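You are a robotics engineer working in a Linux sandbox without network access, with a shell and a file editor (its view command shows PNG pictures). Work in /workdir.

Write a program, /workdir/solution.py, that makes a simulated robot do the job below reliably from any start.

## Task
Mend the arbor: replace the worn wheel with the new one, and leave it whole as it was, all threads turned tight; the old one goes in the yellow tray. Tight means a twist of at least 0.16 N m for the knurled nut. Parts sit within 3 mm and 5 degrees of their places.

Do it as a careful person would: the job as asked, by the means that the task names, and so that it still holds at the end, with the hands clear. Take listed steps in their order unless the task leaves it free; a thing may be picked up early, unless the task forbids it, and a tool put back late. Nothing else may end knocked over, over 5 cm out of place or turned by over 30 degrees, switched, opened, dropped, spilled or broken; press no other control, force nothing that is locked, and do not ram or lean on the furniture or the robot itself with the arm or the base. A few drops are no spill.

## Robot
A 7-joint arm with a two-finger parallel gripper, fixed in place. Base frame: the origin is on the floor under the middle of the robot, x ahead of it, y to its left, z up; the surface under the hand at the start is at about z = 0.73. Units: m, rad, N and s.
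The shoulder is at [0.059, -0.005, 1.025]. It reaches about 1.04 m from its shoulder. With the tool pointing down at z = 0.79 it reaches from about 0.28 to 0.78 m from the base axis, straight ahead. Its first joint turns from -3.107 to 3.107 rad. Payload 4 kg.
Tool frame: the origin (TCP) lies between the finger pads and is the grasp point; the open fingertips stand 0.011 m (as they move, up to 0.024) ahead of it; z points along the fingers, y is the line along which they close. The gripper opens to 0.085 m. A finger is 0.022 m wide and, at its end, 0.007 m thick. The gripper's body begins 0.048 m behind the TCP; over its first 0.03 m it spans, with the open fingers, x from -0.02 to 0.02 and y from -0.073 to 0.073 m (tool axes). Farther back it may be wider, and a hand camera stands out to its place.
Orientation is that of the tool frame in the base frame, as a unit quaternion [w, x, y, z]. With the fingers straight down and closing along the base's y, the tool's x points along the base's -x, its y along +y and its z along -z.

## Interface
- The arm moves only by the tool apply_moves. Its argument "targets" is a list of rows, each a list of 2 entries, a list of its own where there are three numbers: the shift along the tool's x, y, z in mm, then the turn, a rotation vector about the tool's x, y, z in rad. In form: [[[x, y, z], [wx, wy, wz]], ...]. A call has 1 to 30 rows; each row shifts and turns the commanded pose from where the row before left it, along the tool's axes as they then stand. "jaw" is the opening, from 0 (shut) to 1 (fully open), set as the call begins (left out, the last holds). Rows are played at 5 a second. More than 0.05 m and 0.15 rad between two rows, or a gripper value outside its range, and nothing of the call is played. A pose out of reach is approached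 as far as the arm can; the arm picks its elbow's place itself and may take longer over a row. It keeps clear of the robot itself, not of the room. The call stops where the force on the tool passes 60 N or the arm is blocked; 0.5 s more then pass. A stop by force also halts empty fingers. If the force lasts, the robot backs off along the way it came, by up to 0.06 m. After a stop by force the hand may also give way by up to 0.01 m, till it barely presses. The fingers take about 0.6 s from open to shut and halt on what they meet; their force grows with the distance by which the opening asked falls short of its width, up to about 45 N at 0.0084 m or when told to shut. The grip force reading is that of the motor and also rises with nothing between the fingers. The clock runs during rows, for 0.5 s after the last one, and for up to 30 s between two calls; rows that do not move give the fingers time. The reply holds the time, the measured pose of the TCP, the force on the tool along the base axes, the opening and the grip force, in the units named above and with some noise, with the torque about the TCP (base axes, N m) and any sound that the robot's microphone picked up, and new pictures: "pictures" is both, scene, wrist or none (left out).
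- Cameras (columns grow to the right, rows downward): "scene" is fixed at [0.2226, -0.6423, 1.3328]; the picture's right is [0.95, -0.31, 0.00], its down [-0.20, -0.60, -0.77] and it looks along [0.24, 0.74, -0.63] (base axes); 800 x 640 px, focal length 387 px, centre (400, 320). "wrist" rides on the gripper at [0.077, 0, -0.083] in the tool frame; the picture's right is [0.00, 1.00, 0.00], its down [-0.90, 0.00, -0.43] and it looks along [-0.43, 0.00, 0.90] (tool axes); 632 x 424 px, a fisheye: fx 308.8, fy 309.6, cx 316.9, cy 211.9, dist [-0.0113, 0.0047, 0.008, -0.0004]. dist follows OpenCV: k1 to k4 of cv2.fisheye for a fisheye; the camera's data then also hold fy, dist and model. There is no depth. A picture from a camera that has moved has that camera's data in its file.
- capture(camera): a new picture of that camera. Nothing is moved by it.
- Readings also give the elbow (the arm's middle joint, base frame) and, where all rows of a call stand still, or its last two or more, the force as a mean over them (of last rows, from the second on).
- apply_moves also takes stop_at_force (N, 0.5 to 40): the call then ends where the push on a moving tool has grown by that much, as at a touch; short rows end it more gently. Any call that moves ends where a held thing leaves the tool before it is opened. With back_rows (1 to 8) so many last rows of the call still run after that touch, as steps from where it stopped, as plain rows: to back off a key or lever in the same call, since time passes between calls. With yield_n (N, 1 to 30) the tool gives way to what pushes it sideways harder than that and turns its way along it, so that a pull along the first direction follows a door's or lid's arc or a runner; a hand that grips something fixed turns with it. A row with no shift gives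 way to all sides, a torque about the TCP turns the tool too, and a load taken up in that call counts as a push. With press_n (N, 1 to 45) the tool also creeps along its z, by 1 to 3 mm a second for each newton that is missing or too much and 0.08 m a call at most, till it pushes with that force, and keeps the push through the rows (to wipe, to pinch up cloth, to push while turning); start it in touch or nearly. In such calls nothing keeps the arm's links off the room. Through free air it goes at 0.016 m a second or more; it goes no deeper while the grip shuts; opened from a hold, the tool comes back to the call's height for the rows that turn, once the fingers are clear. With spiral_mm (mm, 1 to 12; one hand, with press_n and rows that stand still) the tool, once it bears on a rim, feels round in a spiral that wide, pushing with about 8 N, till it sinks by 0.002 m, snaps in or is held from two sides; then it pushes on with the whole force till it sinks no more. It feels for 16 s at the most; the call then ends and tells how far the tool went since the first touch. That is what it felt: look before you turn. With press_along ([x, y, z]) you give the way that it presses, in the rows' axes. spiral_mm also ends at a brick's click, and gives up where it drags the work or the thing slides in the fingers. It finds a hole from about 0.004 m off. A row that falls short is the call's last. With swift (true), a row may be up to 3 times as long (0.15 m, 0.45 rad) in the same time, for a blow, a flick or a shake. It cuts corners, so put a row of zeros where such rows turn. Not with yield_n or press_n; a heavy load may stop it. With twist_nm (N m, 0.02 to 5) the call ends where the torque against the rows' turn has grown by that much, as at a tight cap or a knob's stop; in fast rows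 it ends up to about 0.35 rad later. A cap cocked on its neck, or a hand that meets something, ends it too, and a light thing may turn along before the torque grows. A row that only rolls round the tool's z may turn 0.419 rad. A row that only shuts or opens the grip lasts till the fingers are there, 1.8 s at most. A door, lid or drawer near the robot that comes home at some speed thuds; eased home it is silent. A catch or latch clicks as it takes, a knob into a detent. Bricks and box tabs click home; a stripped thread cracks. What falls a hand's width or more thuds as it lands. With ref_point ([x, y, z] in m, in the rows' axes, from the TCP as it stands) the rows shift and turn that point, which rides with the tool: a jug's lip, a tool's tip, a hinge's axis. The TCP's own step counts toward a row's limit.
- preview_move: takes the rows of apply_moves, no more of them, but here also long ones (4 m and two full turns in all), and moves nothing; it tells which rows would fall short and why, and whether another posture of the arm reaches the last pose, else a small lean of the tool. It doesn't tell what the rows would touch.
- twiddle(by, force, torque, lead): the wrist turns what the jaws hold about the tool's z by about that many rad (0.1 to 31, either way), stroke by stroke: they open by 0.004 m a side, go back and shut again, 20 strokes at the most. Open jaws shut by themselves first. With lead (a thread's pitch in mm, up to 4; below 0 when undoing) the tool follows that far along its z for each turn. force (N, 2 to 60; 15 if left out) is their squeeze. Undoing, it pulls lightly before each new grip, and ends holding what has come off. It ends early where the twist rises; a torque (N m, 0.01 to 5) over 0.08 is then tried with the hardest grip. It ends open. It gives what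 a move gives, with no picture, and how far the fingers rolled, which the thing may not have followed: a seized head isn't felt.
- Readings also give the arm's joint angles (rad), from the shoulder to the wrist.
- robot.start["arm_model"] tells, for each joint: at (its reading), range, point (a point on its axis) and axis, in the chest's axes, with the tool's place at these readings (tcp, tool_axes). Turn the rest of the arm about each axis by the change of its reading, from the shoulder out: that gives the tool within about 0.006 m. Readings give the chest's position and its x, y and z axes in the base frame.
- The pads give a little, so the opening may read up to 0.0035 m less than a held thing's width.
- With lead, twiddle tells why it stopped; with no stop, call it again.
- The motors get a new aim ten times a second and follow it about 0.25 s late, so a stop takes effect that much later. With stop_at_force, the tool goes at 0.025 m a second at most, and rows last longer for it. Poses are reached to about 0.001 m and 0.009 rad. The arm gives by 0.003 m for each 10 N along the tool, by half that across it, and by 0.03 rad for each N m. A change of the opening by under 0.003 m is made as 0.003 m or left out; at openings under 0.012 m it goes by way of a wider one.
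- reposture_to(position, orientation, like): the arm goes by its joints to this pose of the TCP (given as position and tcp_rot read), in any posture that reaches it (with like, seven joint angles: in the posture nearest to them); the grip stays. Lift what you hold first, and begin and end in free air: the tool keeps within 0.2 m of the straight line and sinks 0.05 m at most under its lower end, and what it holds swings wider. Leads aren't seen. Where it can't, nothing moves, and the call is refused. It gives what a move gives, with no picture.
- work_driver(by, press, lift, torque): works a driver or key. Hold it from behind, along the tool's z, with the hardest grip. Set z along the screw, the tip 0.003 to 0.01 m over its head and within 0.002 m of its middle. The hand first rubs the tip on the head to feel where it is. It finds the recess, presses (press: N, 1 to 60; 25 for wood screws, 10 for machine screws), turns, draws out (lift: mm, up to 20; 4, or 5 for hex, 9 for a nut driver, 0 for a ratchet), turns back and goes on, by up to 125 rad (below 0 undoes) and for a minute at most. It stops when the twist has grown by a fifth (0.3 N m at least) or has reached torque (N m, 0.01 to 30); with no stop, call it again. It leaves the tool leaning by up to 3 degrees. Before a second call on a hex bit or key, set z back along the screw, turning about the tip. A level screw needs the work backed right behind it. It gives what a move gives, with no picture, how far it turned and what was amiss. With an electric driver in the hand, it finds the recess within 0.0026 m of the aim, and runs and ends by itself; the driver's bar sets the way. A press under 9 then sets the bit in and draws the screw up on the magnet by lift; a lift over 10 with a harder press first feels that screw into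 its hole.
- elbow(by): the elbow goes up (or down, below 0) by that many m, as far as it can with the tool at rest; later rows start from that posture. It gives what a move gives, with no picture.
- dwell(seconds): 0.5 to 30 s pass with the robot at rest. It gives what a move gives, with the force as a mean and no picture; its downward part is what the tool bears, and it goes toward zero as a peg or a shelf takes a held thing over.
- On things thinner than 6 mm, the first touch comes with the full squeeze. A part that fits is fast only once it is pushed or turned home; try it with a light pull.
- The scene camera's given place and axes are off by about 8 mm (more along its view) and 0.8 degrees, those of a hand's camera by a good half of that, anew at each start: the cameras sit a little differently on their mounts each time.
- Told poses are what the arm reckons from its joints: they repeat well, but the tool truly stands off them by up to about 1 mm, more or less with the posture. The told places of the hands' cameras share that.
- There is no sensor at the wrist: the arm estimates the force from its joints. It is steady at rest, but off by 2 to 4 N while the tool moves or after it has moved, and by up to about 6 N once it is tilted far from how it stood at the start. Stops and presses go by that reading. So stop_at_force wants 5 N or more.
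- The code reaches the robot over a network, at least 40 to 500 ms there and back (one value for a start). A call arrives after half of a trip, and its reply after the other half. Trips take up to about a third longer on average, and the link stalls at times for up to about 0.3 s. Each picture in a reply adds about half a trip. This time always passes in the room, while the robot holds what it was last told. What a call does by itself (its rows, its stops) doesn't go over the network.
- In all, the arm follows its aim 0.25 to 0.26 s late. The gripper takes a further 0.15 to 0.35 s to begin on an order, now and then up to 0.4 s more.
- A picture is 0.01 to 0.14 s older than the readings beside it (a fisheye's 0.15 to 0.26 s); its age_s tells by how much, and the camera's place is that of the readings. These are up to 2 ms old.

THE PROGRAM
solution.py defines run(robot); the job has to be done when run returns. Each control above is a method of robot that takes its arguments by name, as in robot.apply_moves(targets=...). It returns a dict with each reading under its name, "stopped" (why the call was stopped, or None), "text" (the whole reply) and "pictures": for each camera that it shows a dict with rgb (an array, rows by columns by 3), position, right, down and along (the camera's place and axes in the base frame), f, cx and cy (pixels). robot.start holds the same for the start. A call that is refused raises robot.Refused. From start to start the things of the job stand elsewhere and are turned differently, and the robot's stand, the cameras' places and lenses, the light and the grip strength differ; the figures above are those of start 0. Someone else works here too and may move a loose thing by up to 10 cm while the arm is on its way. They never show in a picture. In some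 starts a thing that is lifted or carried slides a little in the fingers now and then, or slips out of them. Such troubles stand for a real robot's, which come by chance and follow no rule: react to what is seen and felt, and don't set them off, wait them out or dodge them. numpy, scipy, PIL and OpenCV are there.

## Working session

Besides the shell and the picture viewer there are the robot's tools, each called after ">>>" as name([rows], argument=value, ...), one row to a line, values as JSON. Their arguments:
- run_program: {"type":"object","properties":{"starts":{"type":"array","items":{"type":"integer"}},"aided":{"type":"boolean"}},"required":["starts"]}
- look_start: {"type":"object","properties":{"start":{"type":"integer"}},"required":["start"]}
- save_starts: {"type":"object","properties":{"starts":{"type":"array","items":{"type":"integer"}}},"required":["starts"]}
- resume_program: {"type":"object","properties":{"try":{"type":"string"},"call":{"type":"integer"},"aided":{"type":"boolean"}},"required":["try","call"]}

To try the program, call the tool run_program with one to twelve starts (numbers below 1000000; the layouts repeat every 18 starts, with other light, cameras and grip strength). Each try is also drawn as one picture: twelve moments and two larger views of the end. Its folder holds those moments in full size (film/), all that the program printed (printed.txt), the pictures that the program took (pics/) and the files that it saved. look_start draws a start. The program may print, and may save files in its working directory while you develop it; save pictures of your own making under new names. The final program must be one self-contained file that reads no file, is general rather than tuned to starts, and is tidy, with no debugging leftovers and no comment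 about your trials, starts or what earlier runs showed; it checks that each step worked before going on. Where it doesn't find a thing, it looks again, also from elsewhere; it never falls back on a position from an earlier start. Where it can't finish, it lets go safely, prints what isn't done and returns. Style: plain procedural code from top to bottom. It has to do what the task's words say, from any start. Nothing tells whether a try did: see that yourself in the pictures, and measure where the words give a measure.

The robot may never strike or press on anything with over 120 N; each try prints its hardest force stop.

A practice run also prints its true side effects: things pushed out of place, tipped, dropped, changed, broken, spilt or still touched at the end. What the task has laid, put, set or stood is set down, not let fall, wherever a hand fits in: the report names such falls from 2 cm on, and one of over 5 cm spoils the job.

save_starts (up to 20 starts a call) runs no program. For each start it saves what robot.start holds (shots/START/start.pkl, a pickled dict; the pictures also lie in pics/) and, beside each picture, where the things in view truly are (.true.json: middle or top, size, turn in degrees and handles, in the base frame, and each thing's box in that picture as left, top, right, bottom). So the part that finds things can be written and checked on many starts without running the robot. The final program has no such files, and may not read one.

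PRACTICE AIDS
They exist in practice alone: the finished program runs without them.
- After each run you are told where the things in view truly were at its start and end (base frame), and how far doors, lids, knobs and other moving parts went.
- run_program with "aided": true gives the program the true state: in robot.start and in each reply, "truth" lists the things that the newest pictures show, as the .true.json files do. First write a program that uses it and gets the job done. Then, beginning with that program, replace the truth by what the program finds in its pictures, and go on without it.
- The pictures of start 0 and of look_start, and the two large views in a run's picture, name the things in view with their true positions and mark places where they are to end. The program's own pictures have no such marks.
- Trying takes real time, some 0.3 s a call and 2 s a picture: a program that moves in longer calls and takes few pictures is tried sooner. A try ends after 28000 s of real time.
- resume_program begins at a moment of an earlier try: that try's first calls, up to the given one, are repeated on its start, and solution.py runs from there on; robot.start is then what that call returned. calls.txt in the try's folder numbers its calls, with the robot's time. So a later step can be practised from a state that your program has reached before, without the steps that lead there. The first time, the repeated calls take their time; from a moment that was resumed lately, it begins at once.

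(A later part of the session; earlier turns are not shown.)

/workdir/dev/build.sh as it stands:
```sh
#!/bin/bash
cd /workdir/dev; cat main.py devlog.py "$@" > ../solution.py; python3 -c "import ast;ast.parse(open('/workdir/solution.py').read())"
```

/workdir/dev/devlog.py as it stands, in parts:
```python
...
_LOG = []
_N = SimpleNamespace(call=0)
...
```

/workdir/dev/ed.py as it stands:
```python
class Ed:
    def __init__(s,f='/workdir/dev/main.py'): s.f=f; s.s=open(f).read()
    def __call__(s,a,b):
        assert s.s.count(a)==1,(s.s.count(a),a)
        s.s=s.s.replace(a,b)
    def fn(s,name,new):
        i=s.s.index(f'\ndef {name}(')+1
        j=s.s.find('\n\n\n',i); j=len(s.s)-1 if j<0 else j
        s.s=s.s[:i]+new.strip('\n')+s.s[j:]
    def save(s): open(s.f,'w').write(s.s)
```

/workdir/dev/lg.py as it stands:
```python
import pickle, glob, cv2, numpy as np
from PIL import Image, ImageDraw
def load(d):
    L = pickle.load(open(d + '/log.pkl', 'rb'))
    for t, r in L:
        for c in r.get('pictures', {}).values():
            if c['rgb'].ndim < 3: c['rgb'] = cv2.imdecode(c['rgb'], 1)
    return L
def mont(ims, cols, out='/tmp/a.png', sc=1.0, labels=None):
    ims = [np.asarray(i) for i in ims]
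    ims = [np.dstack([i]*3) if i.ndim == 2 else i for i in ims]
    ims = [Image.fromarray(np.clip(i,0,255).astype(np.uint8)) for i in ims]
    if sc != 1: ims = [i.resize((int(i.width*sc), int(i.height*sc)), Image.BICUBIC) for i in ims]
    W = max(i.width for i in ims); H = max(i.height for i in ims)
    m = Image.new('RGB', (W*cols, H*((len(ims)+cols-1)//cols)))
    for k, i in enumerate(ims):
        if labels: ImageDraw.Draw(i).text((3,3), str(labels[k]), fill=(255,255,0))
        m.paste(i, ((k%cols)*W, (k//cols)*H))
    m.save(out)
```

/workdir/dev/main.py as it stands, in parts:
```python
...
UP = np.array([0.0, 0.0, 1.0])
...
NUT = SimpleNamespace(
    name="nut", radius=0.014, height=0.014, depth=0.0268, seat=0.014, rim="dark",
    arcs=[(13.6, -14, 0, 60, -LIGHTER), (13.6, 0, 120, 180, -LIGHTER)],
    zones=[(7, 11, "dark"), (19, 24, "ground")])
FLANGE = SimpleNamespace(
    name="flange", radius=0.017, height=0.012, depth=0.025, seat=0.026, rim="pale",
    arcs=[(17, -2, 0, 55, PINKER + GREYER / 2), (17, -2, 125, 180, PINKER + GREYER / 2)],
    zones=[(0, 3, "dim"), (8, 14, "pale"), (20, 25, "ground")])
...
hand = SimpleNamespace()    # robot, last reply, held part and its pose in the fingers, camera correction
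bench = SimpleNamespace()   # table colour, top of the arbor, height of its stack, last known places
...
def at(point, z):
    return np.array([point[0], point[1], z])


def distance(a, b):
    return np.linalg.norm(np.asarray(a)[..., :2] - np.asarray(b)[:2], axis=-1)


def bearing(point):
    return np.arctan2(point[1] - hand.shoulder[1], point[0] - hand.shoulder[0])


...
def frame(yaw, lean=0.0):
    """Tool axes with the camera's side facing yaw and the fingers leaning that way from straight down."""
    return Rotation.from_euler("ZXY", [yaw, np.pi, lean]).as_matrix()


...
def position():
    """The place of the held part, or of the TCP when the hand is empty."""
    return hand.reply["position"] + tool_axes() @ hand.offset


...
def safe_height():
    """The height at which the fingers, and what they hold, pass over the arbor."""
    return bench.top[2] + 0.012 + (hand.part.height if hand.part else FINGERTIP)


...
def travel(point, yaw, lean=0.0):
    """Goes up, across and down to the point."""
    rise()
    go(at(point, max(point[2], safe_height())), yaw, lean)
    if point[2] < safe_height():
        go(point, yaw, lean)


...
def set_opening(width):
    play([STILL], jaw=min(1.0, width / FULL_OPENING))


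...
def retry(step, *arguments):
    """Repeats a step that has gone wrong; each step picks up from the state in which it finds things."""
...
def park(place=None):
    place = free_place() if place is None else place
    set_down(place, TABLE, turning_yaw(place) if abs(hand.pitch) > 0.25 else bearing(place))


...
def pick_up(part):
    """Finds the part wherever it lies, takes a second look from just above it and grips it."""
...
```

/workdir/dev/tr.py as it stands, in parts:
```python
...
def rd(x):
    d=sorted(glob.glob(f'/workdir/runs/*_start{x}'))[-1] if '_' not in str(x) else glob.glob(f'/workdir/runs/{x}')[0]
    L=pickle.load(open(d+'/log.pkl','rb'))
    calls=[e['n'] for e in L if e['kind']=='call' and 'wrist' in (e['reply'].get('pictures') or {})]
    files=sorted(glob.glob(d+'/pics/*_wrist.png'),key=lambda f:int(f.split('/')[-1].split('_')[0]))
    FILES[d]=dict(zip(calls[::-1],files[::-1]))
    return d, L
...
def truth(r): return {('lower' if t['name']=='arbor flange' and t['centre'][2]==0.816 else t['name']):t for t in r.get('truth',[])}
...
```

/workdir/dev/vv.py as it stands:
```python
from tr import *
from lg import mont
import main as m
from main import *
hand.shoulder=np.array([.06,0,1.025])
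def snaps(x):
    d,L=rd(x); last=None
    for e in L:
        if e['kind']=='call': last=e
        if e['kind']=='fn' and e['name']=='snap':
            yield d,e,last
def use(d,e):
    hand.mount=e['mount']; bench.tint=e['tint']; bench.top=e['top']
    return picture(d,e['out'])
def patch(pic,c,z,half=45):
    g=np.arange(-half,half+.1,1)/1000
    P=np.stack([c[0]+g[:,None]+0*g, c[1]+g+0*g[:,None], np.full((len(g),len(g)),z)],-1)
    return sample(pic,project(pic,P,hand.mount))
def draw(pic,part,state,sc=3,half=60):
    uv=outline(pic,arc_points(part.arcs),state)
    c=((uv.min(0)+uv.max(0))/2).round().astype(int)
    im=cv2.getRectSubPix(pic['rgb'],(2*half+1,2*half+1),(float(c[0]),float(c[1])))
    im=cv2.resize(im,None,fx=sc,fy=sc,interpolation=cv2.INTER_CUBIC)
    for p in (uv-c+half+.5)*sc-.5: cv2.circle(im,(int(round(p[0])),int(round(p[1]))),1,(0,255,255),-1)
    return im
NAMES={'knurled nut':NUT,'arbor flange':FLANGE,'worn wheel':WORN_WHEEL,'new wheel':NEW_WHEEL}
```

```bash
cd /workdir/dev; python3 tr.py 020_start1044 156 162 | cut -c1-220; python3 - <<'EOF'
from tr import *
import glob
for dd in sorted(glob.glob('/workdir/runs/020_start*')):
    d,L=rd(dd.split('/')[-1]); C=[e for e in L if e['kind']=='call' and 'position' in e['reply']]
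    o=[]
    for a,b in zip(C,C[1:]):
        if b['chain'][-3:-1]==['grip','set_opening'] and 'tip' in b['chain'] and b['kw'].get('jaw')==0 and b['reply']['position'][2]<0.7605:
            o.append((a['reply']['position'][2],b['reply']['position'][2],b['reply']['width'],round(b['reply']['contact_force'][2]-a['reply']['contact_force'][2])))
    print(dd[-5:],o,[ (e['n'],e['out']) for e in L if e['kind']=='fn' and e['name']=='shows_flat_face'])
d,L=rd('020_start1044')
print([e['reply']['text'] for e in L if e['kind']=='call' and e['n']==154][0])
EOF
```

```text
156 319s >put_on>pick_up>find_lying>search>look>rise>go x5  p[0.4022, -0.0781, 0.9005] F[0.0, -1.0, -2.0] Tz-0.12 w0.0484 
157 320s _on>pick_up>find_lying>search>look>set_opening x1 {'jaw': 1.0} p[0.4022, -0.0783, 0.9003] F[-0.0, -0.0, -2.0] Tz-0.04 w0.0851 
158 323s ut_on>pick_up>find_lying>search>look>travel>go x12  p[0.3661, 0.012, 0.9304] F[0.0, -1.0, -1.0] Tz-0.03 w0.0851 
159 SNAP run>put_on>pick_up>find_lying>search>look>snap new wh[0.49, 0.233, 0.747]/0 arbor [0.396, -0.054, 0.736]/0 knurle[0.41, 0.014, 0.737]/0 worn w[0.511, -0.232, 0.742]/0
   fit nut n1 [0.4105, 0.0133, 0.7475, 0.0007, -0.001] q1.00
   spot_part [0.41  0.013]
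   fit nut n1 [0.4105, 0.0133, 0.7475, 0.0007, -0.001] q1.00
   plan_grip [array([0.41049257, 0.01326489, 0.76034429]), np.float64(0.03781758754965227), np.float64(-3.851859888774472e-34)]
160 325s run>put_on>pick_up>travel>go x3  p[0.4109, 0.0135, 0.9001] F[-1.0, 1.0, 0.0] Tz-0.02 w0.0851 
161 327s run>put_on>pick_up>travel>go x4  p[0.4099, 0.0132, 0.8159] F[-0.0, -1.0, 0.0] Tz-0.04 w0.0851 
162 SNAP run>put_on>pick_up>snap new wh[0.49, 0.233, 0.747]/0 arbor [0.396, -0.054, 0.736]/0 knurle[0.41, 0.014, 0.737]/0 worn w[0.511, -0.232, 0.742]/0
   fit nut n2 [0.4102, 0.0133, 0.7452, 0.0013, 0.0006] q1.00
   plan_grip [array([0.41024288, 0.01327543, 0.75800571]), np.float64(0.03787454622051318), np.float64(0.0)]
t1003 [(0.7555, 0.7556, 0.0511, 0), (0.7589, 0.7592, 0.0273, 0)] [(232, np.False_)]
t1009 [(0.7553, 0.7556, 0.0504, 1)] [(256, np.False_)]
t1012 [(0.7579, 0.758, 0.0268, 0), (0.7581, 0.758, 0.0272, 0)] [(208, np.False_)]
t1021 [(0.7564, 0.7567, 0.0337, 1), (0.7585, 0.7587, 0.0268, 0), (0.7565, 0.7561, 0.0328, 0), (0.7571, 0.7574, 0.0273, 1)] [(243, np.True_), (287, np.False_)]
t1022 [(0.7554, 0.7563, 0.034, -1), (0.7562, 0.7565, 0.0333, 0)] [(217, np.True_)]
t1023 [(0.758, 0.758, 0.0, 0)] [(239, np.False_)]
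t1024 [(0.7555, 0.7558, 0.0508, 0)] [(227, np.False_)]
t1039 [(0.7561, 0.7563, 0.0519, 0)] [(225, np.False_)]
t1042 [(0.7562, 0.7574, 0.0332, 2), (0.7576, 0.758, 0.0279, 0), (0.7566, 0.7569, 0.0337, 0), (0.7572, 0.7575, 0.0273, 0)] [(270, np.True_), (350, np.False_)]
t1044 [(0.7589, 0.759, 0.0281, 0), (0.7574, 0.7576, 0.0275, 0)] [(235, np.False_)]
t2003 [(0.7574, 0.7576, 0.0336, 0)] [(130, np.True_), (217, np.False_)]
t2007 [(0.7554, 0.7556, 0.0511, 0)] [(268, np.False_)]
time_s: 315.6
position: [0.4025, -0.0787, 0.7623]
tcp_rot: [-0.142, 0.821, -0.505, -0.225]
contact_force: [0.4, 0.2, -1.1]
mean force: [1.05, -1.72, 4.98]
wrist_torque: [0.11, 0.08, 0.0]
width: 0.0
gripper_force: 32.3
joint angles: [-0.785, 0.915, -0.456, 1.775, 0.024, 0.935, -0.703]
elbow: [0.2901, -0.239, 1.284]
joints allow a turn about the tool's z of: [3.491, -4.887]
chest position: [-0.0001, -0.0, 1.0249]
chest axes: [[1.0, 0.0, 0.0], [0.0, 1.0, 0.0], [0.0, 0.0, 1.0]]
stopped in row 1: the held thing left the tool; the commanded pose is now the measured one
```

```bash
cd /workdir/dev; cat > /tmp/e.py <<'EOF'
import sys; sys.path.insert(0,'/workdir/dev')
from ed import Ed
r=Ed()
r.fn('grip_point','''
def grip_point(part, middle, yaw, lean, square=0.0):
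    """Where the TCP grips the part; a hand that is not square to it takes it with the pads' lower corners."""
    along = frame(yaw, 0.6 * lean + 0.4 * square)[:, 2]
    return middle - along * (part.depth - part.height / 2) + 0.008 * abs(lean - square) * UP
''')
r.save()
EOF
python3 /tmp/e.py
cat > /tmp/sab.py <<'EOF'
_close_in = close_in
_N.gentle = False
def close_in(part, *a, **k):
    _close_in(part, *a, **k)
    if _N.gentle:
        w = hand.reply["width"]; hand.part = None
        set_opening(w - 0.004); hand.part = part; hand.width = hand.reply["width"]
def _cycle(part):
    if not hand.part: pick_up(part)
    p = position(); travel(at(p + (bench.top - p) * 0.3, safe_height()), bearing(p) + 1.0, hand.pitch)
    park()
def put_on(part):
    for k in range(16):
        _N.gentle = (k // 2) % 2 == 1
        _LOG.append(dict(kind="mode", n=_N.call, gentle=_N.gentle))
        with contextlib.redirect_stdout(io.StringIO()): retry(_cycle, (NUT, FLANGE)[k % 2])
    raise SystemError("end")
import contextlib, io
_tb = SimpleNamespace(format_exc=lambda f=_tb.format_exc: "" if "SystemError: end" in f() else f())
TRIES = 8
EOF
./build.sh /tmp/sab.py
```

```text
(no output)
```

>>> run_program(starts=[1003,1009,1022,1023,1042,2002,2003,2005,2007,58,59,61], aided=true)

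```text
start 1003: the program ran to its end; ended at 1138 s after 547 calls; force stops 0; side effects: none; picture: runs/021_start1003/film.png
truly, at the start (base frame, m): arbor middle [0.74, 0.005, 0.796], turned -47.0 degrees; new wheel middle [0.66, 0.232, 0.747], turned -159.0 degrees; arbor flange middle [0.74, 0.005, 0.844], turned -47.0 degrees; knurled nut middle [0.74, 0.005, 0.857], turned -47.0 degrees; worn wheel middle [0.74, 0.005, 0.83], turned -47.0 degrees; tray top [0.753, -0.187, 0.734], turned -123.0 degrees
truly, at the end (base frame, m):

start 1009: the program ran to its end; ended at 970 s after 544 calls; force stops 0; side effects: none; picture: runs/021_start1009/film.png
truly, at the start (base frame, m): arbor middle [0.754, -0.11, 0.796], turned -150.0 degrees; new wheel middle [0.68, 0.043, 0.747], turned 128.0 degrees; arbor flange middle [0.754, -0.11, 0.844], turned -150.0 degrees; knurled nut middle [0.754, -0.11, 0.857], turned -150.0 degrees; worn wheel middle [0.754, -0.11, 0.83], turned -150.0 degrees; tray top [0.709, -0.343, 0.734], turned -90.0 degrees; wheel board middle [0.71, 0.157, 0.74], turned -66.0 degrees
truly, at the end (base frame, m): 
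Trying again: the nut slipped out of the fingers.

start 1022: the program ran to its end; ended at 1023 s after 580 calls; force stops 0; side effects: none; picture: runs/021_start1022/film.png
truly, at the start (base frame, m): arbor middle [0.543, -0.043, 0.796], turned -94.0 degrees; new wheel middle [0.524, 0.208, 0.747], turned 133.0 degrees; arbor flange middle [0.543, -0.043, 0.844], turned -94.0 degrees; knurled nut middle [0.543, -0.043, 0.857], turned -94.0 degrees; worn wheel middle [0.543, -0.043, 0.83], turned -94.0 degrees; tray top [0.624, -0.217, 0.734], turned -68.0 degrees; wheel board middle [0.563, 0.184, 0.74], turned -99.0 degrees; yellow tray middle [0.624, -0.217, 0.745], turned -68.0 degrees
truly, at the end (base frame, m): arbor middle [0.543, -0.043, 0.796], turned -94.0 degrees; arbor flange middle [0.543, -0.043, 0.816], turned -94.0 degrees; new wheel middle [0.524, 0.208, 0.747], turned 133.0 degrees; arbor flange middle [0.411, 0.006, 0.736], turned -83.0 degrees; knurled nut middle [0.415, 0.076, 0.737], turned -37.0 degrees; worn wheel middle [0.624, -0.215, 0.742], turned -67.0 degrees; tray top [0.624, -0.218, 0.734], turned -68.0 degrees; wheel board middle [0.563, 0.184, 0.74], turned -99.0 degrees; yellow tray middle [0.624, -0.218, 0.745], turned -68.0 degrees; end stop middle [0.825, 0.005, 0.752], turned -103.0 degrees

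start 1023: the program ran to its end; ended at 914 s after 520 calls; force stops 0; side effects: none; picture: runs/021_start1023/film.png
truly, at the start (base frame, m): arbor middle [0.651, -0.043, 0.796], turned -119.0 degrees; new wheel middle [0.517, 0.224, 0.747], turned -57.0 degrees; arbor flange middle [0.651, -0.043, 0.844], turned -119.0 degrees; knurled nut middle [0.651, -0.043, 0.857], turned -119.0 degrees; worn wheel middle [0.651, -0.043, 0.83], turned -119.0 degrees; tray top [0.53, -0.293, 0.734], turned -64.0 degrees; wheel board middle [0.557, 0.201, 0.74], turned -123.0 degrees; black plug middle [0.606, 0.429, 0.737], turned 90.0 degrees
truly, at the end (base frame, m): arbor middle [0.651, -0.043, 0.796], turned -119.0 degrees; arbor flange middle [0.651, -0.043, 0.816], turned -119.0 degrees; new wheel middle [0.517, 0.224, 0.747], turned -57.0 degrees; arbor flange middle [0.475, -0.106, 0.736], turned -120.0 degrees; knurled nut middle [0.491, -0.026, 0.737], turned -78.0 degrees; worn wheel middle [0.531, -0.293, 0.742], turned -85.0 degrees; tray top [0.53, -0.293, 0.734], turned -64.0 degrees; yellow tray middle [0.53, -0.293, 0.745], turned -64.0 degrees; end stop middle [0.775, -0.045, 0.752], turned -103.0 degrees; wheel board middle [0.557, 0.201, 0.74], turned -123.0 degrees
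Trying again: the flange slipped out of the fingers.

start 1042: the program ran to its end; ended at 836 s after 495 calls; force stops 0; side effects: none; picture: runs/021_start1042/film.png
truly, at the start (base frame, m): arbor middle [0.715, -0.103, 0.796], turned -48.0 degrees; new wheel middle [0.683, 0.043, 0.747], turned 158.0 degrees; arbor flange middle [0.715, -0.103, 0.844], turned -48.0 degrees; knurled nut middle [0.715, -0.103, 0.857], turned -48.0 degrees; worn wheel middle [0.715, -0.103, 0.83], turned -48.0 degrees; tray top [0.707, -0.281, 0.734], turned -81.0 degrees; wheel board middle [0.724, 0.145, 0.74], turned -71.0 degrees
truly, at the end (base frame, m): arbor middle [0.715, -0.103, 0.796], turned -48.0 degrees; arbor flange middle [0.715, -0.104, 0.816], turned -48.0 degrees; new wheel middle [0.683, 0.043, 0.747], turned 158.0 degrees; arbor flange middle [0.573, 0.019, 0.736], turned 80.0 degrees; knurled nut middle [0.573, -0.065, 0.737], turned -51.0 degrees; worn wheel middle [0.708, -0.281, 0.742], turned -30.0 degrees; tray top [0.707, -0.281, 0.734], turned -81.0 degrees; wheel board middle [0.724, 0.145, 0.74], turned -71.0 degrees; yellow tray middle [0.707, -0.281, 0.745], turned -81.0 degrees; end stop middle [0.975, -0.095, 0.752], turned -103.0 degrees
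Trying again: the flange slipped out of the fingers.

start 2002: the program ran to its end; ended at 871 s after 495 calls; force stops 0; side effects: none; picture: runs/021_start2002/film.png
truly, at the start (base frame, m): arbor middle [0.675, -0.137, 0.796], turned -61.0 degrees; new wheel middle [0.778, 0.06, 0.746], turned -127.0 degrees; arbor flange middle [0.675, -0.137, 0.844], turned -61.0 degrees; knurled nut middle [0.675, -0.137, 0.857], turned -61.0 degrees; worn wheel middle [0.675, -0.137, 0.83], turned -61.0 degrees; tray top [0.7, -0.359, 0.734], turned -93.0 degrees
truly, at the end (base frame, m): arbor middle [0.675, -0.137, 0.796], turned -61.0 degrees; arbor flange middle [0.675, -0.137, 0.816], turned -61.0 degrees; new wheel middle [0.778, 0.06, 0.746], turned -127.0 degrees; arbor flange middle [0.535, -0.026, 0.736], turned -18.0 degrees; knurled nut middle [0.524, -0.108, 0.737], turned -178.0 degrees; worn wheel middle [0.701, -0.358, 0.742], turned -51.0 degrees; tray top [0.7, -0.359, 0.734], turned -93.0 degrees; wheel board middle [0.695, 0.073, 0.74], turned -82.0 degrees; yellow tray middle [0.7, -0.359, 0.745], turned -93.0 degrees; end stop middle [0.925, -0.145, 0.752], turned -103.0 degrees; black plug middle [0.755, 0.329, 0.737], turned 90.0 degrees

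start 2003: the program ran to its end; ended at 4670 s after 2803 calls; force stops 0; side effects: none; picture: runs/021_start2003/film.png
truly, at the start (base frame, m): arbor middle [0.666, 0.065, 0.796], turned -104.0 degrees; new wheel middle [0.55, 0.191, 0.747], turned -97.0 degrees; arbor flange middle [0.666, 0.065, 0.844], turned -104.0 degrees; knurled nut middle [0.666, 0.065, 0.857], turned -104.0 degrees; worn wheel middle [0.666, 0.065, 0.83], turned -104.0 degrees; tray top [0.62, -0.144, 0.734], turned -103.0 degrees; yellow tray middle [0.62, -0.144, 0.745], turned -103.0 degrees
truly, at the end (base frame, m): arbor middle [0.666, 0.065, 0.796], turned -104.0 degrees; arbor flange middle [0.666, 0.065, 0.816], turned -104.0 degrees; new wheel middle [0.55, 0.191, 0.747], turned -97.0 degrees; arbor flange middle [0.494, -0.025, 0.736], turned -110.0 degrees; knurled nut middle [0.512, -0.046, 0.744], turned -130.0 degrees; worn wheel middle [0.621, -0.144, 0.742], turned -122.0 degrees; tray top [0.62, -0.144, 0.734], turned -103.0 degrees; yellow tray middle [0.62, -0.144, 0.745], turned -103.0 degrees; end stop middle [0.825, 0.055, 0.752], turned -103.0 degrees; wheel board middle [0.606, 0.268, 0.74], turned -100.0 degrees
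Trying again: the fingers did not close on the nut.
Trying again: the fingers do not get round the nut.
Trying again: the fingers do not get round the nut.
Trying again: the fingers do not get round the nut.
Trying again: the fingers do not get round the nut.
Trying again: the fingers do not get round the nut.
Trying again: the fingers do not get round the nut.
Stopped: the fingers do not get round the nut. Not done: put the new wheel on, put the flange on, put the nut on, tighten the nut, check the tray.

start 2005: the program ran to its end; ended at 3337 s after 2236 calls; force stops 0; side effects: ga nut on the floor; picture: runs/021_start2005/film.png
truly, at the start (base frame, m): arbor middle [0.633, -0.15, 0.796], turned -95.0 degrees; new wheel middle [0.588, 0.052, 0.747], turned -20.0 degrees; arbor flange middle [0.633, -0.15, 0.844], turned -95.0 degrees; knurled nut middle [0.633, -0.15, 0.857], turned -95.0 degrees; worn wheel middle [0.633, -0.15, 0.83], turned -95.0 degrees; tray top [0.546, -0.331, 0.734], turned -91.0 degrees; wheel board middle [0.621, 0.134, 0.74], turned -76.0 degrees; yellow tray middle [0.546, -0.331, 0.745], turned -91.0 degrees; end stop middle [0.825, -0.095, 0.752], turned -103.0 degrees
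truly, at the end (base frame, m): arbor middle [0.633, -0.15, 0.796], turned -95.0 degrees; arbor flange middle [0.633, -0.15, 0.816], turned -95.0 degrees; new wheel middle [0.588, 0.052, 0.747], turned -20.0 degrees; arbor flange middle [0.479, -0.11, 0.736], turned -94.0 degrees; knurled nut middle [-0.101, -0.308, 0.014], turned -29.0 degrees; worn wheel middle [0.547, -0.331, 0.742], turned -79.0 degrees; tray top [0.546, -0.331, 0.734], turned -91.0 degrees; yellow tray middle [0.546, -0.331, 0.745], turned -91.0 degrees; end stop middle [0.825, -0.095, 0.752], turned -103.0 degrees; wheel board middle [0.621, 0.134, 0.74], turned -76.0 degrees
Trying again: the nut slipped out of the fingers.
Trying again: the fingers do not get round the nut.
Trying again: the fingers do not get round the nut.
Trying again: the fingers do not get round the nut.
Trying again: the fingers do not get round the nut.
Trying again: the fingers do not get round the nut.
Trying again: the fingers do not get round the nut.
Trying again: the fingers do not get round the nut.
Stopped: the fingers do not get round the nut. Not done: put the new wheel on, put the flange on, put the nut on, tighten the nut, check the tray.

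start 2007: the program ran to its end; ended at 889 s after 528 calls; force stops 0; side effects: none; picture: runs/021_start2007/film.png
truly, at the start (base frame, m): arbor middle [0.765, -0.058, 0.796], turned -43.0 degrees; new wheel middle [0.7, 0.225, 0.747], turned 178.0 degrees; arbor flange middle [0.765, -0.058, 0.844], turned -43.0 degrees; knurled nut middle [0.765, -0.058, 0.857], turned -43.0 degrees; worn wheel middle [0.765, -0.058, 0.83], turned -43.0 degrees; tray top [0.676, -0.287, 0.734], turned -72.0 degrees
truly, at the end (base frame, m):

start 58: the program ran to its end; ended at 925 s after 525 calls; force stops 0; side effects: none; picture: runs/021_start58/film.png
truly, at the start (base frame, m): arbor middle [0.675, -0.137, 0.796], turned -61.0 degrees; new wheel middle [0.778, 0.06, 0.746], turned -127.0 degrees; arbor flange middle [0.675, -0.137, 0.844], turned -61.0 degrees; knurled nut middle [0.675, -0.137, 0.857], turned -61.0 degrees; worn wheel middle [0.675, -0.137, 0.83], turned -61.0 degrees; tray top [0.7, -0.359, 0.734], turned -93.0 degrees
truly, at the end (base frame, m): arbor middle [0.675, -0.137, 0.796], turned -61.0 degrees; arbor flange middle [0.675, -0.138, 0.816], turned -61.0 degrees; new wheel middle [0.778, 0.06, 0.746], turned -127.0 degrees; arbor flange middle [0.539, 0.002, 0.736], turned -45.0 degrees; knurled nut middle [0.523, -0.082, 0.737], turned -175.0 degrees; worn wheel middle [0.701, -0.359, 0.742], turned -48.0 degrees; tray top [0.7, -0.359, 0.734], turned -93.0 degrees; wheel board middle [0.695, 0.073, 0.74], turned -82.0 degrees; black plug middle [0.755, 0.329, 0.737], turned 90.0 degrees; yellow tray middle [0.7, -0.359, 0.745], turned -93.0 degrees; end stop middle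 [0.925, -0.145, 0.752], turned -103.0 degrees

start 59: the program ran to its end; ended at 4713 s after 2862 calls; force stops 0; side effects: none; picture: runs/021_start59/film.png
truly, at the start (base frame, m): arbor middle [0.666, 0.064, 0.796], turned -104.0 degrees; new wheel middle [0.55, 0.191, 0.747], turned -97.0 degrees; arbor flange middle [0.666, 0.064, 0.844], turned -104.0 degrees; knurled nut middle [0.666, 0.064, 0.857], turned -104.0 degrees; worn wheel middle [0.666, 0.064, 0.83], turned -104.0 degrees; tray top [0.62, -0.144, 0.734], turned -103.0 degrees; wheel board middle [0.606, 0.268, 0.74], turned -100.0 degrees
truly, at the end (base frame, m): arbor middle [0.666, 0.064, 0.796], turned -104.0 degrees; arbor flange middle [0.667, 0.064, 0.816], turned -104.0 degrees; new wheel middle [0.55, 0.191, 0.747], turned -97.0 degrees; arbor flange middle [0.549, 0.678, 0.747], turned 79.0 degrees; knurled nut middle [0.507, 0.046, 0.737], turned 173.0 degrees; worn wheel middle [0.621, -0.145, 0.742], turned -122.0 degrees; tray top [0.62, -0.144, 0.734], turned -103.0 degrees; wheel board middle [0.606, 0.268, 0.74], turned -100.0 degrees; black plug middle [0.656, 0.529, 0.737], turned 90.0 degrees
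Trying again: the flange slipped out of the fingers.
Trying again: the fingers did not close on the flange.
Trying again: the fingers did not close on the flange.
Trying again: the fingers did not close on the flange.
Trying again: the fingers did not close on the flange.
Trying again: the fingers did not close on the flange.
Trying again: the flange is nowhere to be seen.
Trying again: the fingers did not close on the flange.
Stopped: the fingers did not close on the flange. Not done: put the new wheel on, put the flange on, put the nut on, tighten the nut, check the tray.

start 61: the program ran to its end; ended at 1055 s after 658 calls; force stops 0; side effects: none; picture: runs/021_start61/film.png
truly, at the start (base frame, m): arbor middle [0.633, -0.15, 0.796], turned -95.0 degrees; new wheel middle [0.588, 0.052, 0.747], turned -20.0 degrees; arbor flange middle [0.633, -0.15, 0.844], turned -95.0 degrees; knurled nut middle [0.633, -0.15, 0.857], turned -95.0 degrees; worn wheel middle [0.633, -0.15, 0.83], turned -95.0 degrees; tray top [0.546, -0.331, 0.734], turned -91.0 degrees; wheel board middle [0.621, 0.134, 0.74], turned -76.0 degrees
truly, at the end (base frame, m): arbor middle [0.633, -0.15, 0.796], turned -94.0 degrees; arbor flange middle [0.633, -0.15, 0.816], turned -94.0 degrees; new wheel middle [0.588, 0.052, 0.747], turned -20.0 degrees; arbor flange middle [0.477, -0.109, 0.736], turned 150.0 degrees; knurled nut middle [0.46, -0.193, 0.737], turned -131.0 degrees; worn wheel middle [0.547, -0.33, 0.742], turned -78.0 degrees; tray top [0.546, -0.331, 0.734], turned -91.0 degrees; yellow tray middle [0.546, -0.331, 0.745], turned -91.0 degrees; wheel board middle [0.621, 0.134, 0.74], turned -76.0 degrees; end stop middle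 [0.825, -0.095, 0.752], turned -103.0 degrees
Trying again: the nut slipped out of the fingers.
Trying again: the flange slipped in the fingers.
Trying again: the flange slipped out of the fingers.
Trying again: the flange slipped out of the fingers.
Trying again: the worn wheel slipped out of the fingers.
```

```bash
cd /workdir/dev; cat > t14.py <<'EOF'
from vv import *
from collections import Counter
tot=Counter()
for dd in sorted(glob.glob(f'/workdir/runs/{sys.argv[1]}_start*')):
    d,L=rd(dd.split('/')[-1]); gentle=False; T={}; pend=None; out=[]; prev=None; lifts=Counter(); seen=set()
    for e in L:
        if e['kind']=='mode': gentle=e['gentle']
        if e['kind']=='call':
            if e['part'] and prev and not prev['part'] and e['name']!='capture' and 'jaw' not in e['kw']: lifts[gentle]+=1; t0=prev['reply'].get('time_s'); before=dict(T)
            if e['name']=='capture':
                t=truth(e['reply']); T.update(t)
                if pend and pend[0] in t:
                    k,p,g,n,b=pend; c=t[k]['centre']; out.append(f"   {n} {'G' if g else 'S'} {k[-6:]} z{p[2]:.2f} d{distance(c,p)*1000:.0f} tilt {b}->{t[k]['tilt']} {c}"); pend=None
            else: prev=e
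            if e['part']: lastp=e
        if e['kind']=='mishap' and e['n'] not in seen:
            seen.add(e['n'])
            if 'slipped' in e['text']:
                k=[k for k,p in NAMES.items() if p.name==lastp['part']][0]
                if pend: out.append(f"   {pend[3]} {pend[0]} lost")
                pend=(k,lastp['reply']['position'],gentle,e['n'],before.get(k,{}).get('tilt')); tot['slip',gentle]+=1
            elif len(out)<16: out.append(f"   {e['n']} ! {e['text']}")
    if pend: out.append(f"   {pend[3]} {pend[0]} {pend[2]} {pend[1]} lost")
    print(dd[-9:],dict(lifts)); print('\n'.join(out)); tot.update({('lift',k):v for k,v in lifts.items()})
print(tot)
EOF
python3 t14.py 021
```

```text
start1003 {False: 14, True: 10}
   366 S flange z0.90 d23 tilt 0->0 [0.574, -0.032, 0.736]
start1009 {False: 11, True: 13}
   72 S ed nut z0.90 d69 tilt 0->180 [0.576, -0.15, 0.737]
start1022 {False: 15, True: 10}
   329 G flange z0.77 d0 tilt 0->0 [0.421, 0.177, 0.736]
start1023 {False: 13, True: 10}
   94 S flange z0.78 d2 tilt 0->0 [0.508, -0.112, 0.736]
   379 G ed nut z0.90 d37 tilt 180->180 [0.454, -0.023, 0.737]
start1042 {False: 13, True: 9}
   92 S flange z0.90 d163 tilt 0->0 [0.648, 0.012, 0.736]
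start2002 {False: 11, True: 10}

start2003 {False: 11, True: 9}
   495 ! the fingers did not close on the nut
   530 ! the fingers did not close on the nut
   567 ! the fingers did not close on the nut
   602 ! the fingers did not close on the nut
   643 ! the fingers did not close on the nut
   728 ! the fingers did not close on the nut
   765 ! the fingers did not close on the nut
   998 ! the fingers do not get round the nut
   1035 ! the fingers do not get round the nut
   1074 ! the fingers do not get round the nut
   1109 ! the fingers do not get round the nut
   1146 ! the fingers do not get round the nut
   1183 ! the fingers do not get round the nut
   1218 ! the fingers do not get round the nut
   1255 ! the fingers do not get round the nut
   1292 ! the fingers do not get round the nut
start2005 {False: 3}
   72 S ed nut z0.90 d685 tilt 0->90 [-0.101, -0.308, 0.014]
   154 ! the fingers do not get round the nut
   187 ! the fingers do not get round the nut
   220 ! the fingers do not get round the nut
   253 ! the fingers do not get round the nut
   286 ! the fingers do not get round the nut
   319 ! the fingers do not get round the nut
   352 ! the fingers do not get round the nut
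   385 ! the fingers do not get round the nut
   418 ! the fingers do not get round the nut
   451 ! the fingers do not get round the nut
   484 ! the fingers do not get round the nut
   517 ! the fingers do not get round the nut
   550 ! the fingers do not get round the nut
   583 ! the fingers do not get round the nut
   616 ! the fingers do not get round the nut
start2007 {False: 15, True: 9}

1_start58 {False: 13, True: 9}
   141 S ed nut z0.77 d1 tilt 0->0 [0.523, -0.077, 0.737]
   317 G ed nut z0.77 d8 tilt 0->0 [0.521, -0.088, 0.737]
1_start59 {False: 18}
   92 S flange z0.90 d693 tilt 0->90 [0.549, 0.678, 0.747]
   190 ! the fingers did not close on the flange
   255 ! the fingers did not close on the flange
   288 ! the fingers did not close on the flange
   321 ! the fingers did not close on the flange
   370 ! the fingers did not close on the flange
   403 ! the fingers did not close on the flange
   436 ! the fingers did not close on the flange
   475 ! the fingers did not close on the flange
   599 ! the fingers did not close on the flange
   632 ! the fingers did not close on the flange
   675 ! the fingers did not close on the flange
   708 ! the fingers did not close on the flange
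   803 ! the fingers did not close on the flange
   836 ! the fingers did not close on the flange
   869 ! the fingers did not close on the flange
   903 S ed nut z0.77 d1 tilt 180->180 [0.508, 0.047, 0.737]
   1540 S ed nut z0.90 d23 tilt 180->180 [0.484, 0.049, 0.737]
   1878 S ed nut z0.90 d11 tilt 180->180 [0.497, 0.044, 0.737]
1_start61 {False: 22, True: 9}
   73 S ed nut z0.82 d67 tilt 0->180 [0.489, -0.043, 0.737]
   90 arbor flange lost
   92 S flange z0.90 d1 tilt 0->0 [0.633, -0.15, 0.844]
   108 S flange z0.90 d0 tilt 0->0 [0.633, -0.15, 0.844]
   141 S  wheel z0.90 d190 tilt 0->1 [0.497, -0.282, 0.913]
   238 S flange z0.83 d16 tilt 0->0 [0.484, -0.131, 0.736]
   447 G ed nut z0.90 d88 tilt 180->0 [0.401, -0.095, 0.737]
Counter({('lift', False): 159, ('lift', True): 98, ('slip', False): 16, ('slip', True): 4})
```

```bash
cd /workdir/dev; python3 tr.py 021_start2003 440 497 | cut -c1-230 | grep -v -E "rise>go|travel>go|fit nut n1|spot_part None"; python3 tr.py 021_start2005 140 155 | cut -c1-200| grep -E "standing|plan|close_in";  python3 tr.py 021_start59 170 191 | cut -c1-200| grep -E "standing|plan|close_in"; python3 - <<'EOF'
from tr import *
d,L=rd('021_start1022'); C=[e for e in L if e['kind']=='call' and 'position' in e['reply']]
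print([(b['reply']['width'],b['reply']['gripper_force'],c['reply']['width']) for a,b,c in zip(C,C[1:],C[2:]) if a['kw'].get('jaw')==0 and 0<b['kw'].get('jaw',0)<a['reply']['width']/.085])
EOF
```

```text
440 794s run>put_on>pick_up>search>look>set_opening x1 {'jaw': 1.0} p[0.4951, -0.0231, 0.9008] F[-0.0, -1.0, -2.0] Tz-0.03 w0.0852 
442 SNAP run>put_on>pick_up>search>look>snap new wh[0.55, 0.191, 0.747]/0 arbor [0.494, -0.024, 0.736]/0 knurle[0.511, 0.057, 0.737]/0 worn w[0.621, -0.144, 0.742]/0
   spot_part [0.512 0.056]
   plan_grip [array([0.51210766, 0.05593637, 0.76061579]), np.float64(0.12307103990308581), np.float64(0.0)]
445 SNAP run>put_on>pick_up>snap new wh[0.55, 0.191, 0.747]/0 arbor [0.494, -0.024, 0.736]/0 knurle[0.511, 0.057, 0.737]/0 worn w[0.621, -0.144, 0.742]/0
   fit nut n2 [0.5118, 0.056, 0.7448, -0.0006, -0.0013] q1.00
   plan_grip [array([0.51184532, 0.05597264, 0.75756985]), np.float64(0.1232208127739308), np.float64(0.0)]
446 801s n>put_on>pick_up>close_in>close_in>set_opening x1 {'jaw': 0.471} p[0.5122, 0.0555, 0.8157] F[-0.0, -1.0, -0.0] Tz0.13 w0.04 
447 802s run>put_on>pick_up>close_in>close_in>go x2  p[0.5122, 0.0558, 0.8027] F[-1.0, 1.0, -1.0] Tz0.07 w0.04 
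448 805s run>put_on>pick_up>close_in>close_in>go x13 {'stop_at_force': 7} p[0.5118, 0.0559, 0.7574] F[1.0, -1.0, -1.0] Tz-0.09 w0.04 
449 807s _on>pick_up>close_in>close_in>grip>set_opening x1 {'jaw': 0.0} p[0.5118, 0.0559, 0.7575] F[1.0, -0.0, -2.0] Tz-0.09 w0.0268 
450 808s run>put_on>pick_up>close_in>set_opening x1 {'jaw': 0.268} p[0.5118, 0.0559, 0.7575] F[1.0, -0.0, -2.0] Tz-0.09 w0.0268 
451 809s run>put_on>pick_up>go x3  p[0.5122, 0.0563, 0.8022] F[0.0, 0.0, -2.0] Tz-0.08 w0.0268 
454 814s run>put_on>pick_up>search>look>set_opening x1 {'jaw': 1.0} p[0.5121, 0.0558, 0.9028] F[0.0, 0.0, 0.0] Tz0.01 w0.0848 
456 SNAP run>put_on>pick_up>search>look>snap new wh[0.55, 0.191, 0.747]/0 arbor [0.494, -0.025, 0.736]/0 knurle[0.512, -0.046, 0.744]/90 worn w[0.621, -0.144, 0.742]/0
458 SNAP run>put_on>pick_up>search>look>snap new wh[0.55, 0.191, 0.747]/0 arbor [0.494, -0.025, 0.736]/0 knurle[0.512, -0.046, 0.744]/90 worn w[0.621, -0.144, 0.742]/0
460 SNAP run>put_on>pick_up>search>look>snap new wh[0.55, 0.191, 0.747]/0 arbor [0.494, -0.025, 0.736]/0 knurle[0.512, -0.046, 0.744]/90 worn w[0.621, -0.144, 0.742]/0
462 SNAP run>put_on>pick_up>search>look>snap new wh[0.55, 0.191, 0.747]/0 arbor [0.494, -0.025, 0.736]/0 knurle[0.512, -0.046, 0.744]/90 worn w[0.621, -0.144, 0.742]/0
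464 SNAP run>put_on>pick_up>search>look>snap new wh[0.55, 0.191, 0.747]/0 arbor [0.494, -0.025, 0.736]/0 knurle[0.512, -0.046, 0.744]/90 worn w[0.621, -0.144, 0.742]/0
466 SNAP run>put_on>pick_up>search>look>snap new wh[0.55, 0.191, 0.747]/0 arbor [0.494, -0.025, 0.736]/0 knurle[0.512, -0.046, 0.744]/90 worn w[0.621, -0.144, 0.742]/0
468 SNAP run>put_on>pick_up>search>look>snap new wh[0.55, 0.191, 0.747]/0 arbor [0.494, -0.025, 0.736]/0 knurle[0.512, -0.046, 0.744]/90 worn w[0.621, -0.144, 0.742]/0
470 SNAP run>put_on>pick_up>search>look>snap new wh[0.55, 0.191, 0.747]/0 arbor [0.494, -0.025, 0.736]/0 knurle[0.512, -0.046, 0.744]/90 worn w[0.621, -0.144, 0.742]/0
472 SNAP run>put_on>pick_up>search>look>snap new wh[0.55, 0.191, 0.747]/0 arbor [0.494, -0.025, 0.736]/0 knurle[0.512, -0.046, 0.744]/90 worn w[0.621, -0.144, 0.742]/0
474 SNAP run>put_on>pick_up>search>look>snap new wh[0.55, 0.191, 0.747]/0 arbor [0.494, -0.025, 0.736]/0 knurle[0.512, -0.046, 0.744]/90 worn w[0.621, -0.144, 0.742]/0
476 SNAP n>put_on>pick_up>lay_flat>free_place>look>snap new wh[0.55, 0.191, 0.747]/0 arbor [0.494, -0.025, 0.736]/0 knurle[0.512, -0.046, 0.744]/90 worn w[0.621, -0.144, 0.742]/0
478 SNAP run>put_on>pick_up>lay_flat>search>look>snap new wh[0.55, 0.191, 0.747]/0 arbor [0.494, -0.025, 0.736]/0 knurle[0.512, -0.046, 0.744]/90 worn w[0.621, -0.144, 0.742]/0
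   standing_outline [array([ 0.51346153, -0.0458077 ]), array([ 8.32053473e-01, -5.54695429e-01,  1.22464680e-16])]
480 SNAP run>put_on>pick_up>lay_flat>search>look>snap new wh[0.55, 0.191, 0.747]/0 arbor [0.494, -0.025, 0.736]/0 knurle[0.512, -0.046, 0.744]/90 worn w[0.621, -0.144, 0.742]/0
   standing_outline [None, None]
482 SNAP run>put_on>pick_up>lay_flat>search>look>snap new wh[0.55, 0.191, 0.747]/0 arbor [0.494, -0.025, 0.736]/0 knurle[0.512, -0.046, 0.744]/90 worn w[0.621, -0.144, 0.742]/0
   standing_outline [None, None]
484 SNAP run>put_on>pick_up>lay_flat>search>look>snap new wh[0.55, 0.191, 0.747]/0 arbor [0.494, -0.025, 0.736]/0 knurle[0.512, -0.046, 0.744]/90 worn w[0.621, -0.144, 0.742]/0
   standing_outline [None, None]
486 SNAP run>put_on>pick_up>lay_flat>search>look>snap new wh[0.55, 0.191, 0.747]/0 arbor [0.494, -0.025, 0.736]/0 knurle[0.512, -0.046, 0.744]/90 worn w[0.621, -0.144, 0.742]/0
   standing_outline [array([0.65399992, 0.52399993]), array([ 0.0000000e+00, -1.0000000e+00,  1.2246468e-16])]
488 SNAP run>put_on>pick_up>lay_flat>search>look>snap new wh[0.55, 0.191, 0.747]/0 arbor [0.494, -0.025, 0.736]/0 knurle[0.512, -0.046, 0.744]/90 worn w[0.621, -0.144, 0.742]/0
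   standing_outline [array([0.65400004, 0.52999997]), array([2.22044605e-16, 1.00000000e+00, 0.00000000e+00])]
   standing_outline [array([0.65400004, 0.52999997]), array([2.22044605e-16, 1.00000000e+00, 0.00000000e+00])]
   plan_grip [array([0.6539903 , 0.52587248, 0.76616501]), np.float64(1.5684363901456164), np.float64(0.35000000000000003)]
491 866s _up>lay_flat>tip>close_in>close_in>set_opening x1 {'jaw': 0.471} p[0.6541, 0.5059, 0.8185] F[-1.0, 1.0, -1.0] Tz0.11 w0.04 
492 867s t_on>pick_up>lay_flat>tip>close_in>close_in>go x2  p[0.6538, 0.5107, 0.8084] F[0.0, -1.0, -2.0] Tz0.05 w0.04 
493 870s t_on>pick_up>lay_flat>tip>close_in>close_in>go x13 {'stop_at_force': 7} p[0.6535, 0.5262, 0.7664] F[0.0, -0.0, -1.0] Tz0.25 w0.04 
494 872s ay_flat>tip>close_in>close_in>grip>set_opening x1 {'jaw': 0.0} p[0.654, 0.5257, 0.7679] F[-0.0, -1.0, 2.0] Tz0.05 w0.0 
495 874s ay_flat>tip>close_in>close_in>grip>set_opening x1 {'jaw': 0.494} p[0.6537, 0.5258, 0.7663] F[-0.0, -1.0, -1.0] Tz0.06 w0.042 
   !! tip: the fingers did not close on the nut
497 877s run>put_on>pick_up>search>look>set_opening x1 {'jaw': 1.0} p[0.6538, 0.5259, 0.9011] F[-1.0, -0.0, -3.0] Tz0.17 w0.0852 
   standing_outline [None, None]
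   standing_outline [array([ 0.63445735, -0.19188416]), array([ 9.93883905e-01, -1.10429989e-01,  1.22464680e-16])]
   standing_outline [array([ 0.62799996, -0.1855    ]), array([1., 0., 0.])]
   standing_outline [array([ 0.62799996, -0.1855    ]), array([1., 0., 0.])]
   plan_grip [array([ 0.6279778 , -0.19020646,  0.76643249]), np.float64(-1.5755052803038707), np.float64(-0.4)]
150 287s _up>lay_flat>tip>close_in>close_in>set_opening x1 {'jaw': 0.471} p[0.6275, -0.2121, 0.8166] F[-1.0, -2.0, -0.0] Tz-0.01 w0.0405 
151 288s t_on>pick_up>lay_flat>tip>close_in>close_in>go x2  p[0.6283, -0.2078, 0.808] F[-1.0, 1.0, 0.0] Tz0.12 w0.0405 
152 291s t_on>pick_up>lay_flat>tip>close_in>close_in>go x13 {'stop_at_force': 7} p[0.6289, -0.1942, 0.7769] F[-2.0, 0.0, -1.0] Tz-0.04 w0.0405 stopped in row 12: the force on the tool changed by as mu
153 292s t_on>pick_up>lay_flat>tip>close_in>close_in>go x4 {'stop_at_force': 7} p[0.6287, -0.1943, 0.7769] F[-1.0, -2.0, -2.0] Tz0.01 w0.0405 stopped in row 3: the force on the tool changed by as much
154 293s t_on>pick_up>lay_flat>tip>close_in>close_in>go x2  p[0.6276, -0.208, 0.8077] F[0.0, 0.0, -1.0] Tz0.05 w0.0405 
   standing_outline [array([ 0.70933229, -0.01088256]), array([ 9.89203437e-01, -1.46548834e-01,  1.22464680e-16])]
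   standing_outline [None, None]
   standing_outline [array([0.54066223, 0.27497295]), array([ 9.86393519e-01, -1.64401418e-01,  1.22464680e-16])]
   standing_outline [array([ 0.70342565, -0.01330405]), array([0.58123874, 0.81373308, 0.        ])]
   standing_outline [None, None]
   standing_outline [array([0.54061413, 0.27997991]), array([ 9.84783326e-01, -1.73786655e-01,  1.22464680e-16])]
   standing_outline [array([0.54056758, 0.28040537]), array([ 9.86393760e-01, -1.64399973e-01,  1.22464680e-16])]
   standing_outline [array([0.54056758, 0.28040537]), array([ 9.86393760e-01, -1.64399973e-01,  1.22464680e-16])]
   plan_grip [array([0.54056758, 0.28040537, 0.766     ]), np.float64(-0.19171963309602513), np.float64(0.0)]
186 369s _up>lay_flat>tip>close_in>close_in>set_opening x1 {'jaw': 0.541} p[0.5404, 0.2809, 0.8216] F[-0.0, 1.0, 1.0] Tz0.2 w0.046 
187 370s t_on>pick_up>lay_flat>tip>close_in>close_in>go x2  p[0.5408, 0.2798, 0.8104] F[0.0, 0.0, 1.0] Tz0.28 w0.046 
188 374s t_on>pick_up>lay_flat>tip>close_in>close_in>go x13 {'stop_at_force': 7} p[0.5399, 0.2804, 0.7661] F[1.0, 1.0, 1.0] Tz0.32 w0.046 
189 376s ay_flat>tip>close_in>close_in>grip>set_opening x1 {'jaw': 0.0} p[0.5401, 0.2804, 0.7664] F[1.0, 1.0, 1.0] Tz0.33 w0.0 
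190 377s ay_flat>tip>close_in>close_in>grip>set_opening x1 {'jaw': 0.565} p[0.5401, 0.2804, 0.7664] F[1.0, 1.0, 1.0] Tz0.32 w0.048 
[(0.0267, 23.4, 0.0267), (0.0271, 23.4, 0.0271), (0.0337, 19.9, 0.0337), (0.0277, 19.7, 0.0277), (0.0327, 23.3, 0.0327), (0.0327, 23.9, 0.0327), (0.0271, 23.7, 0.0271), (0.0337, 20.1, 0.0337), (0.0277, 19.6, 0.0277), (0.0337, 23.5, 0.0337)]
```

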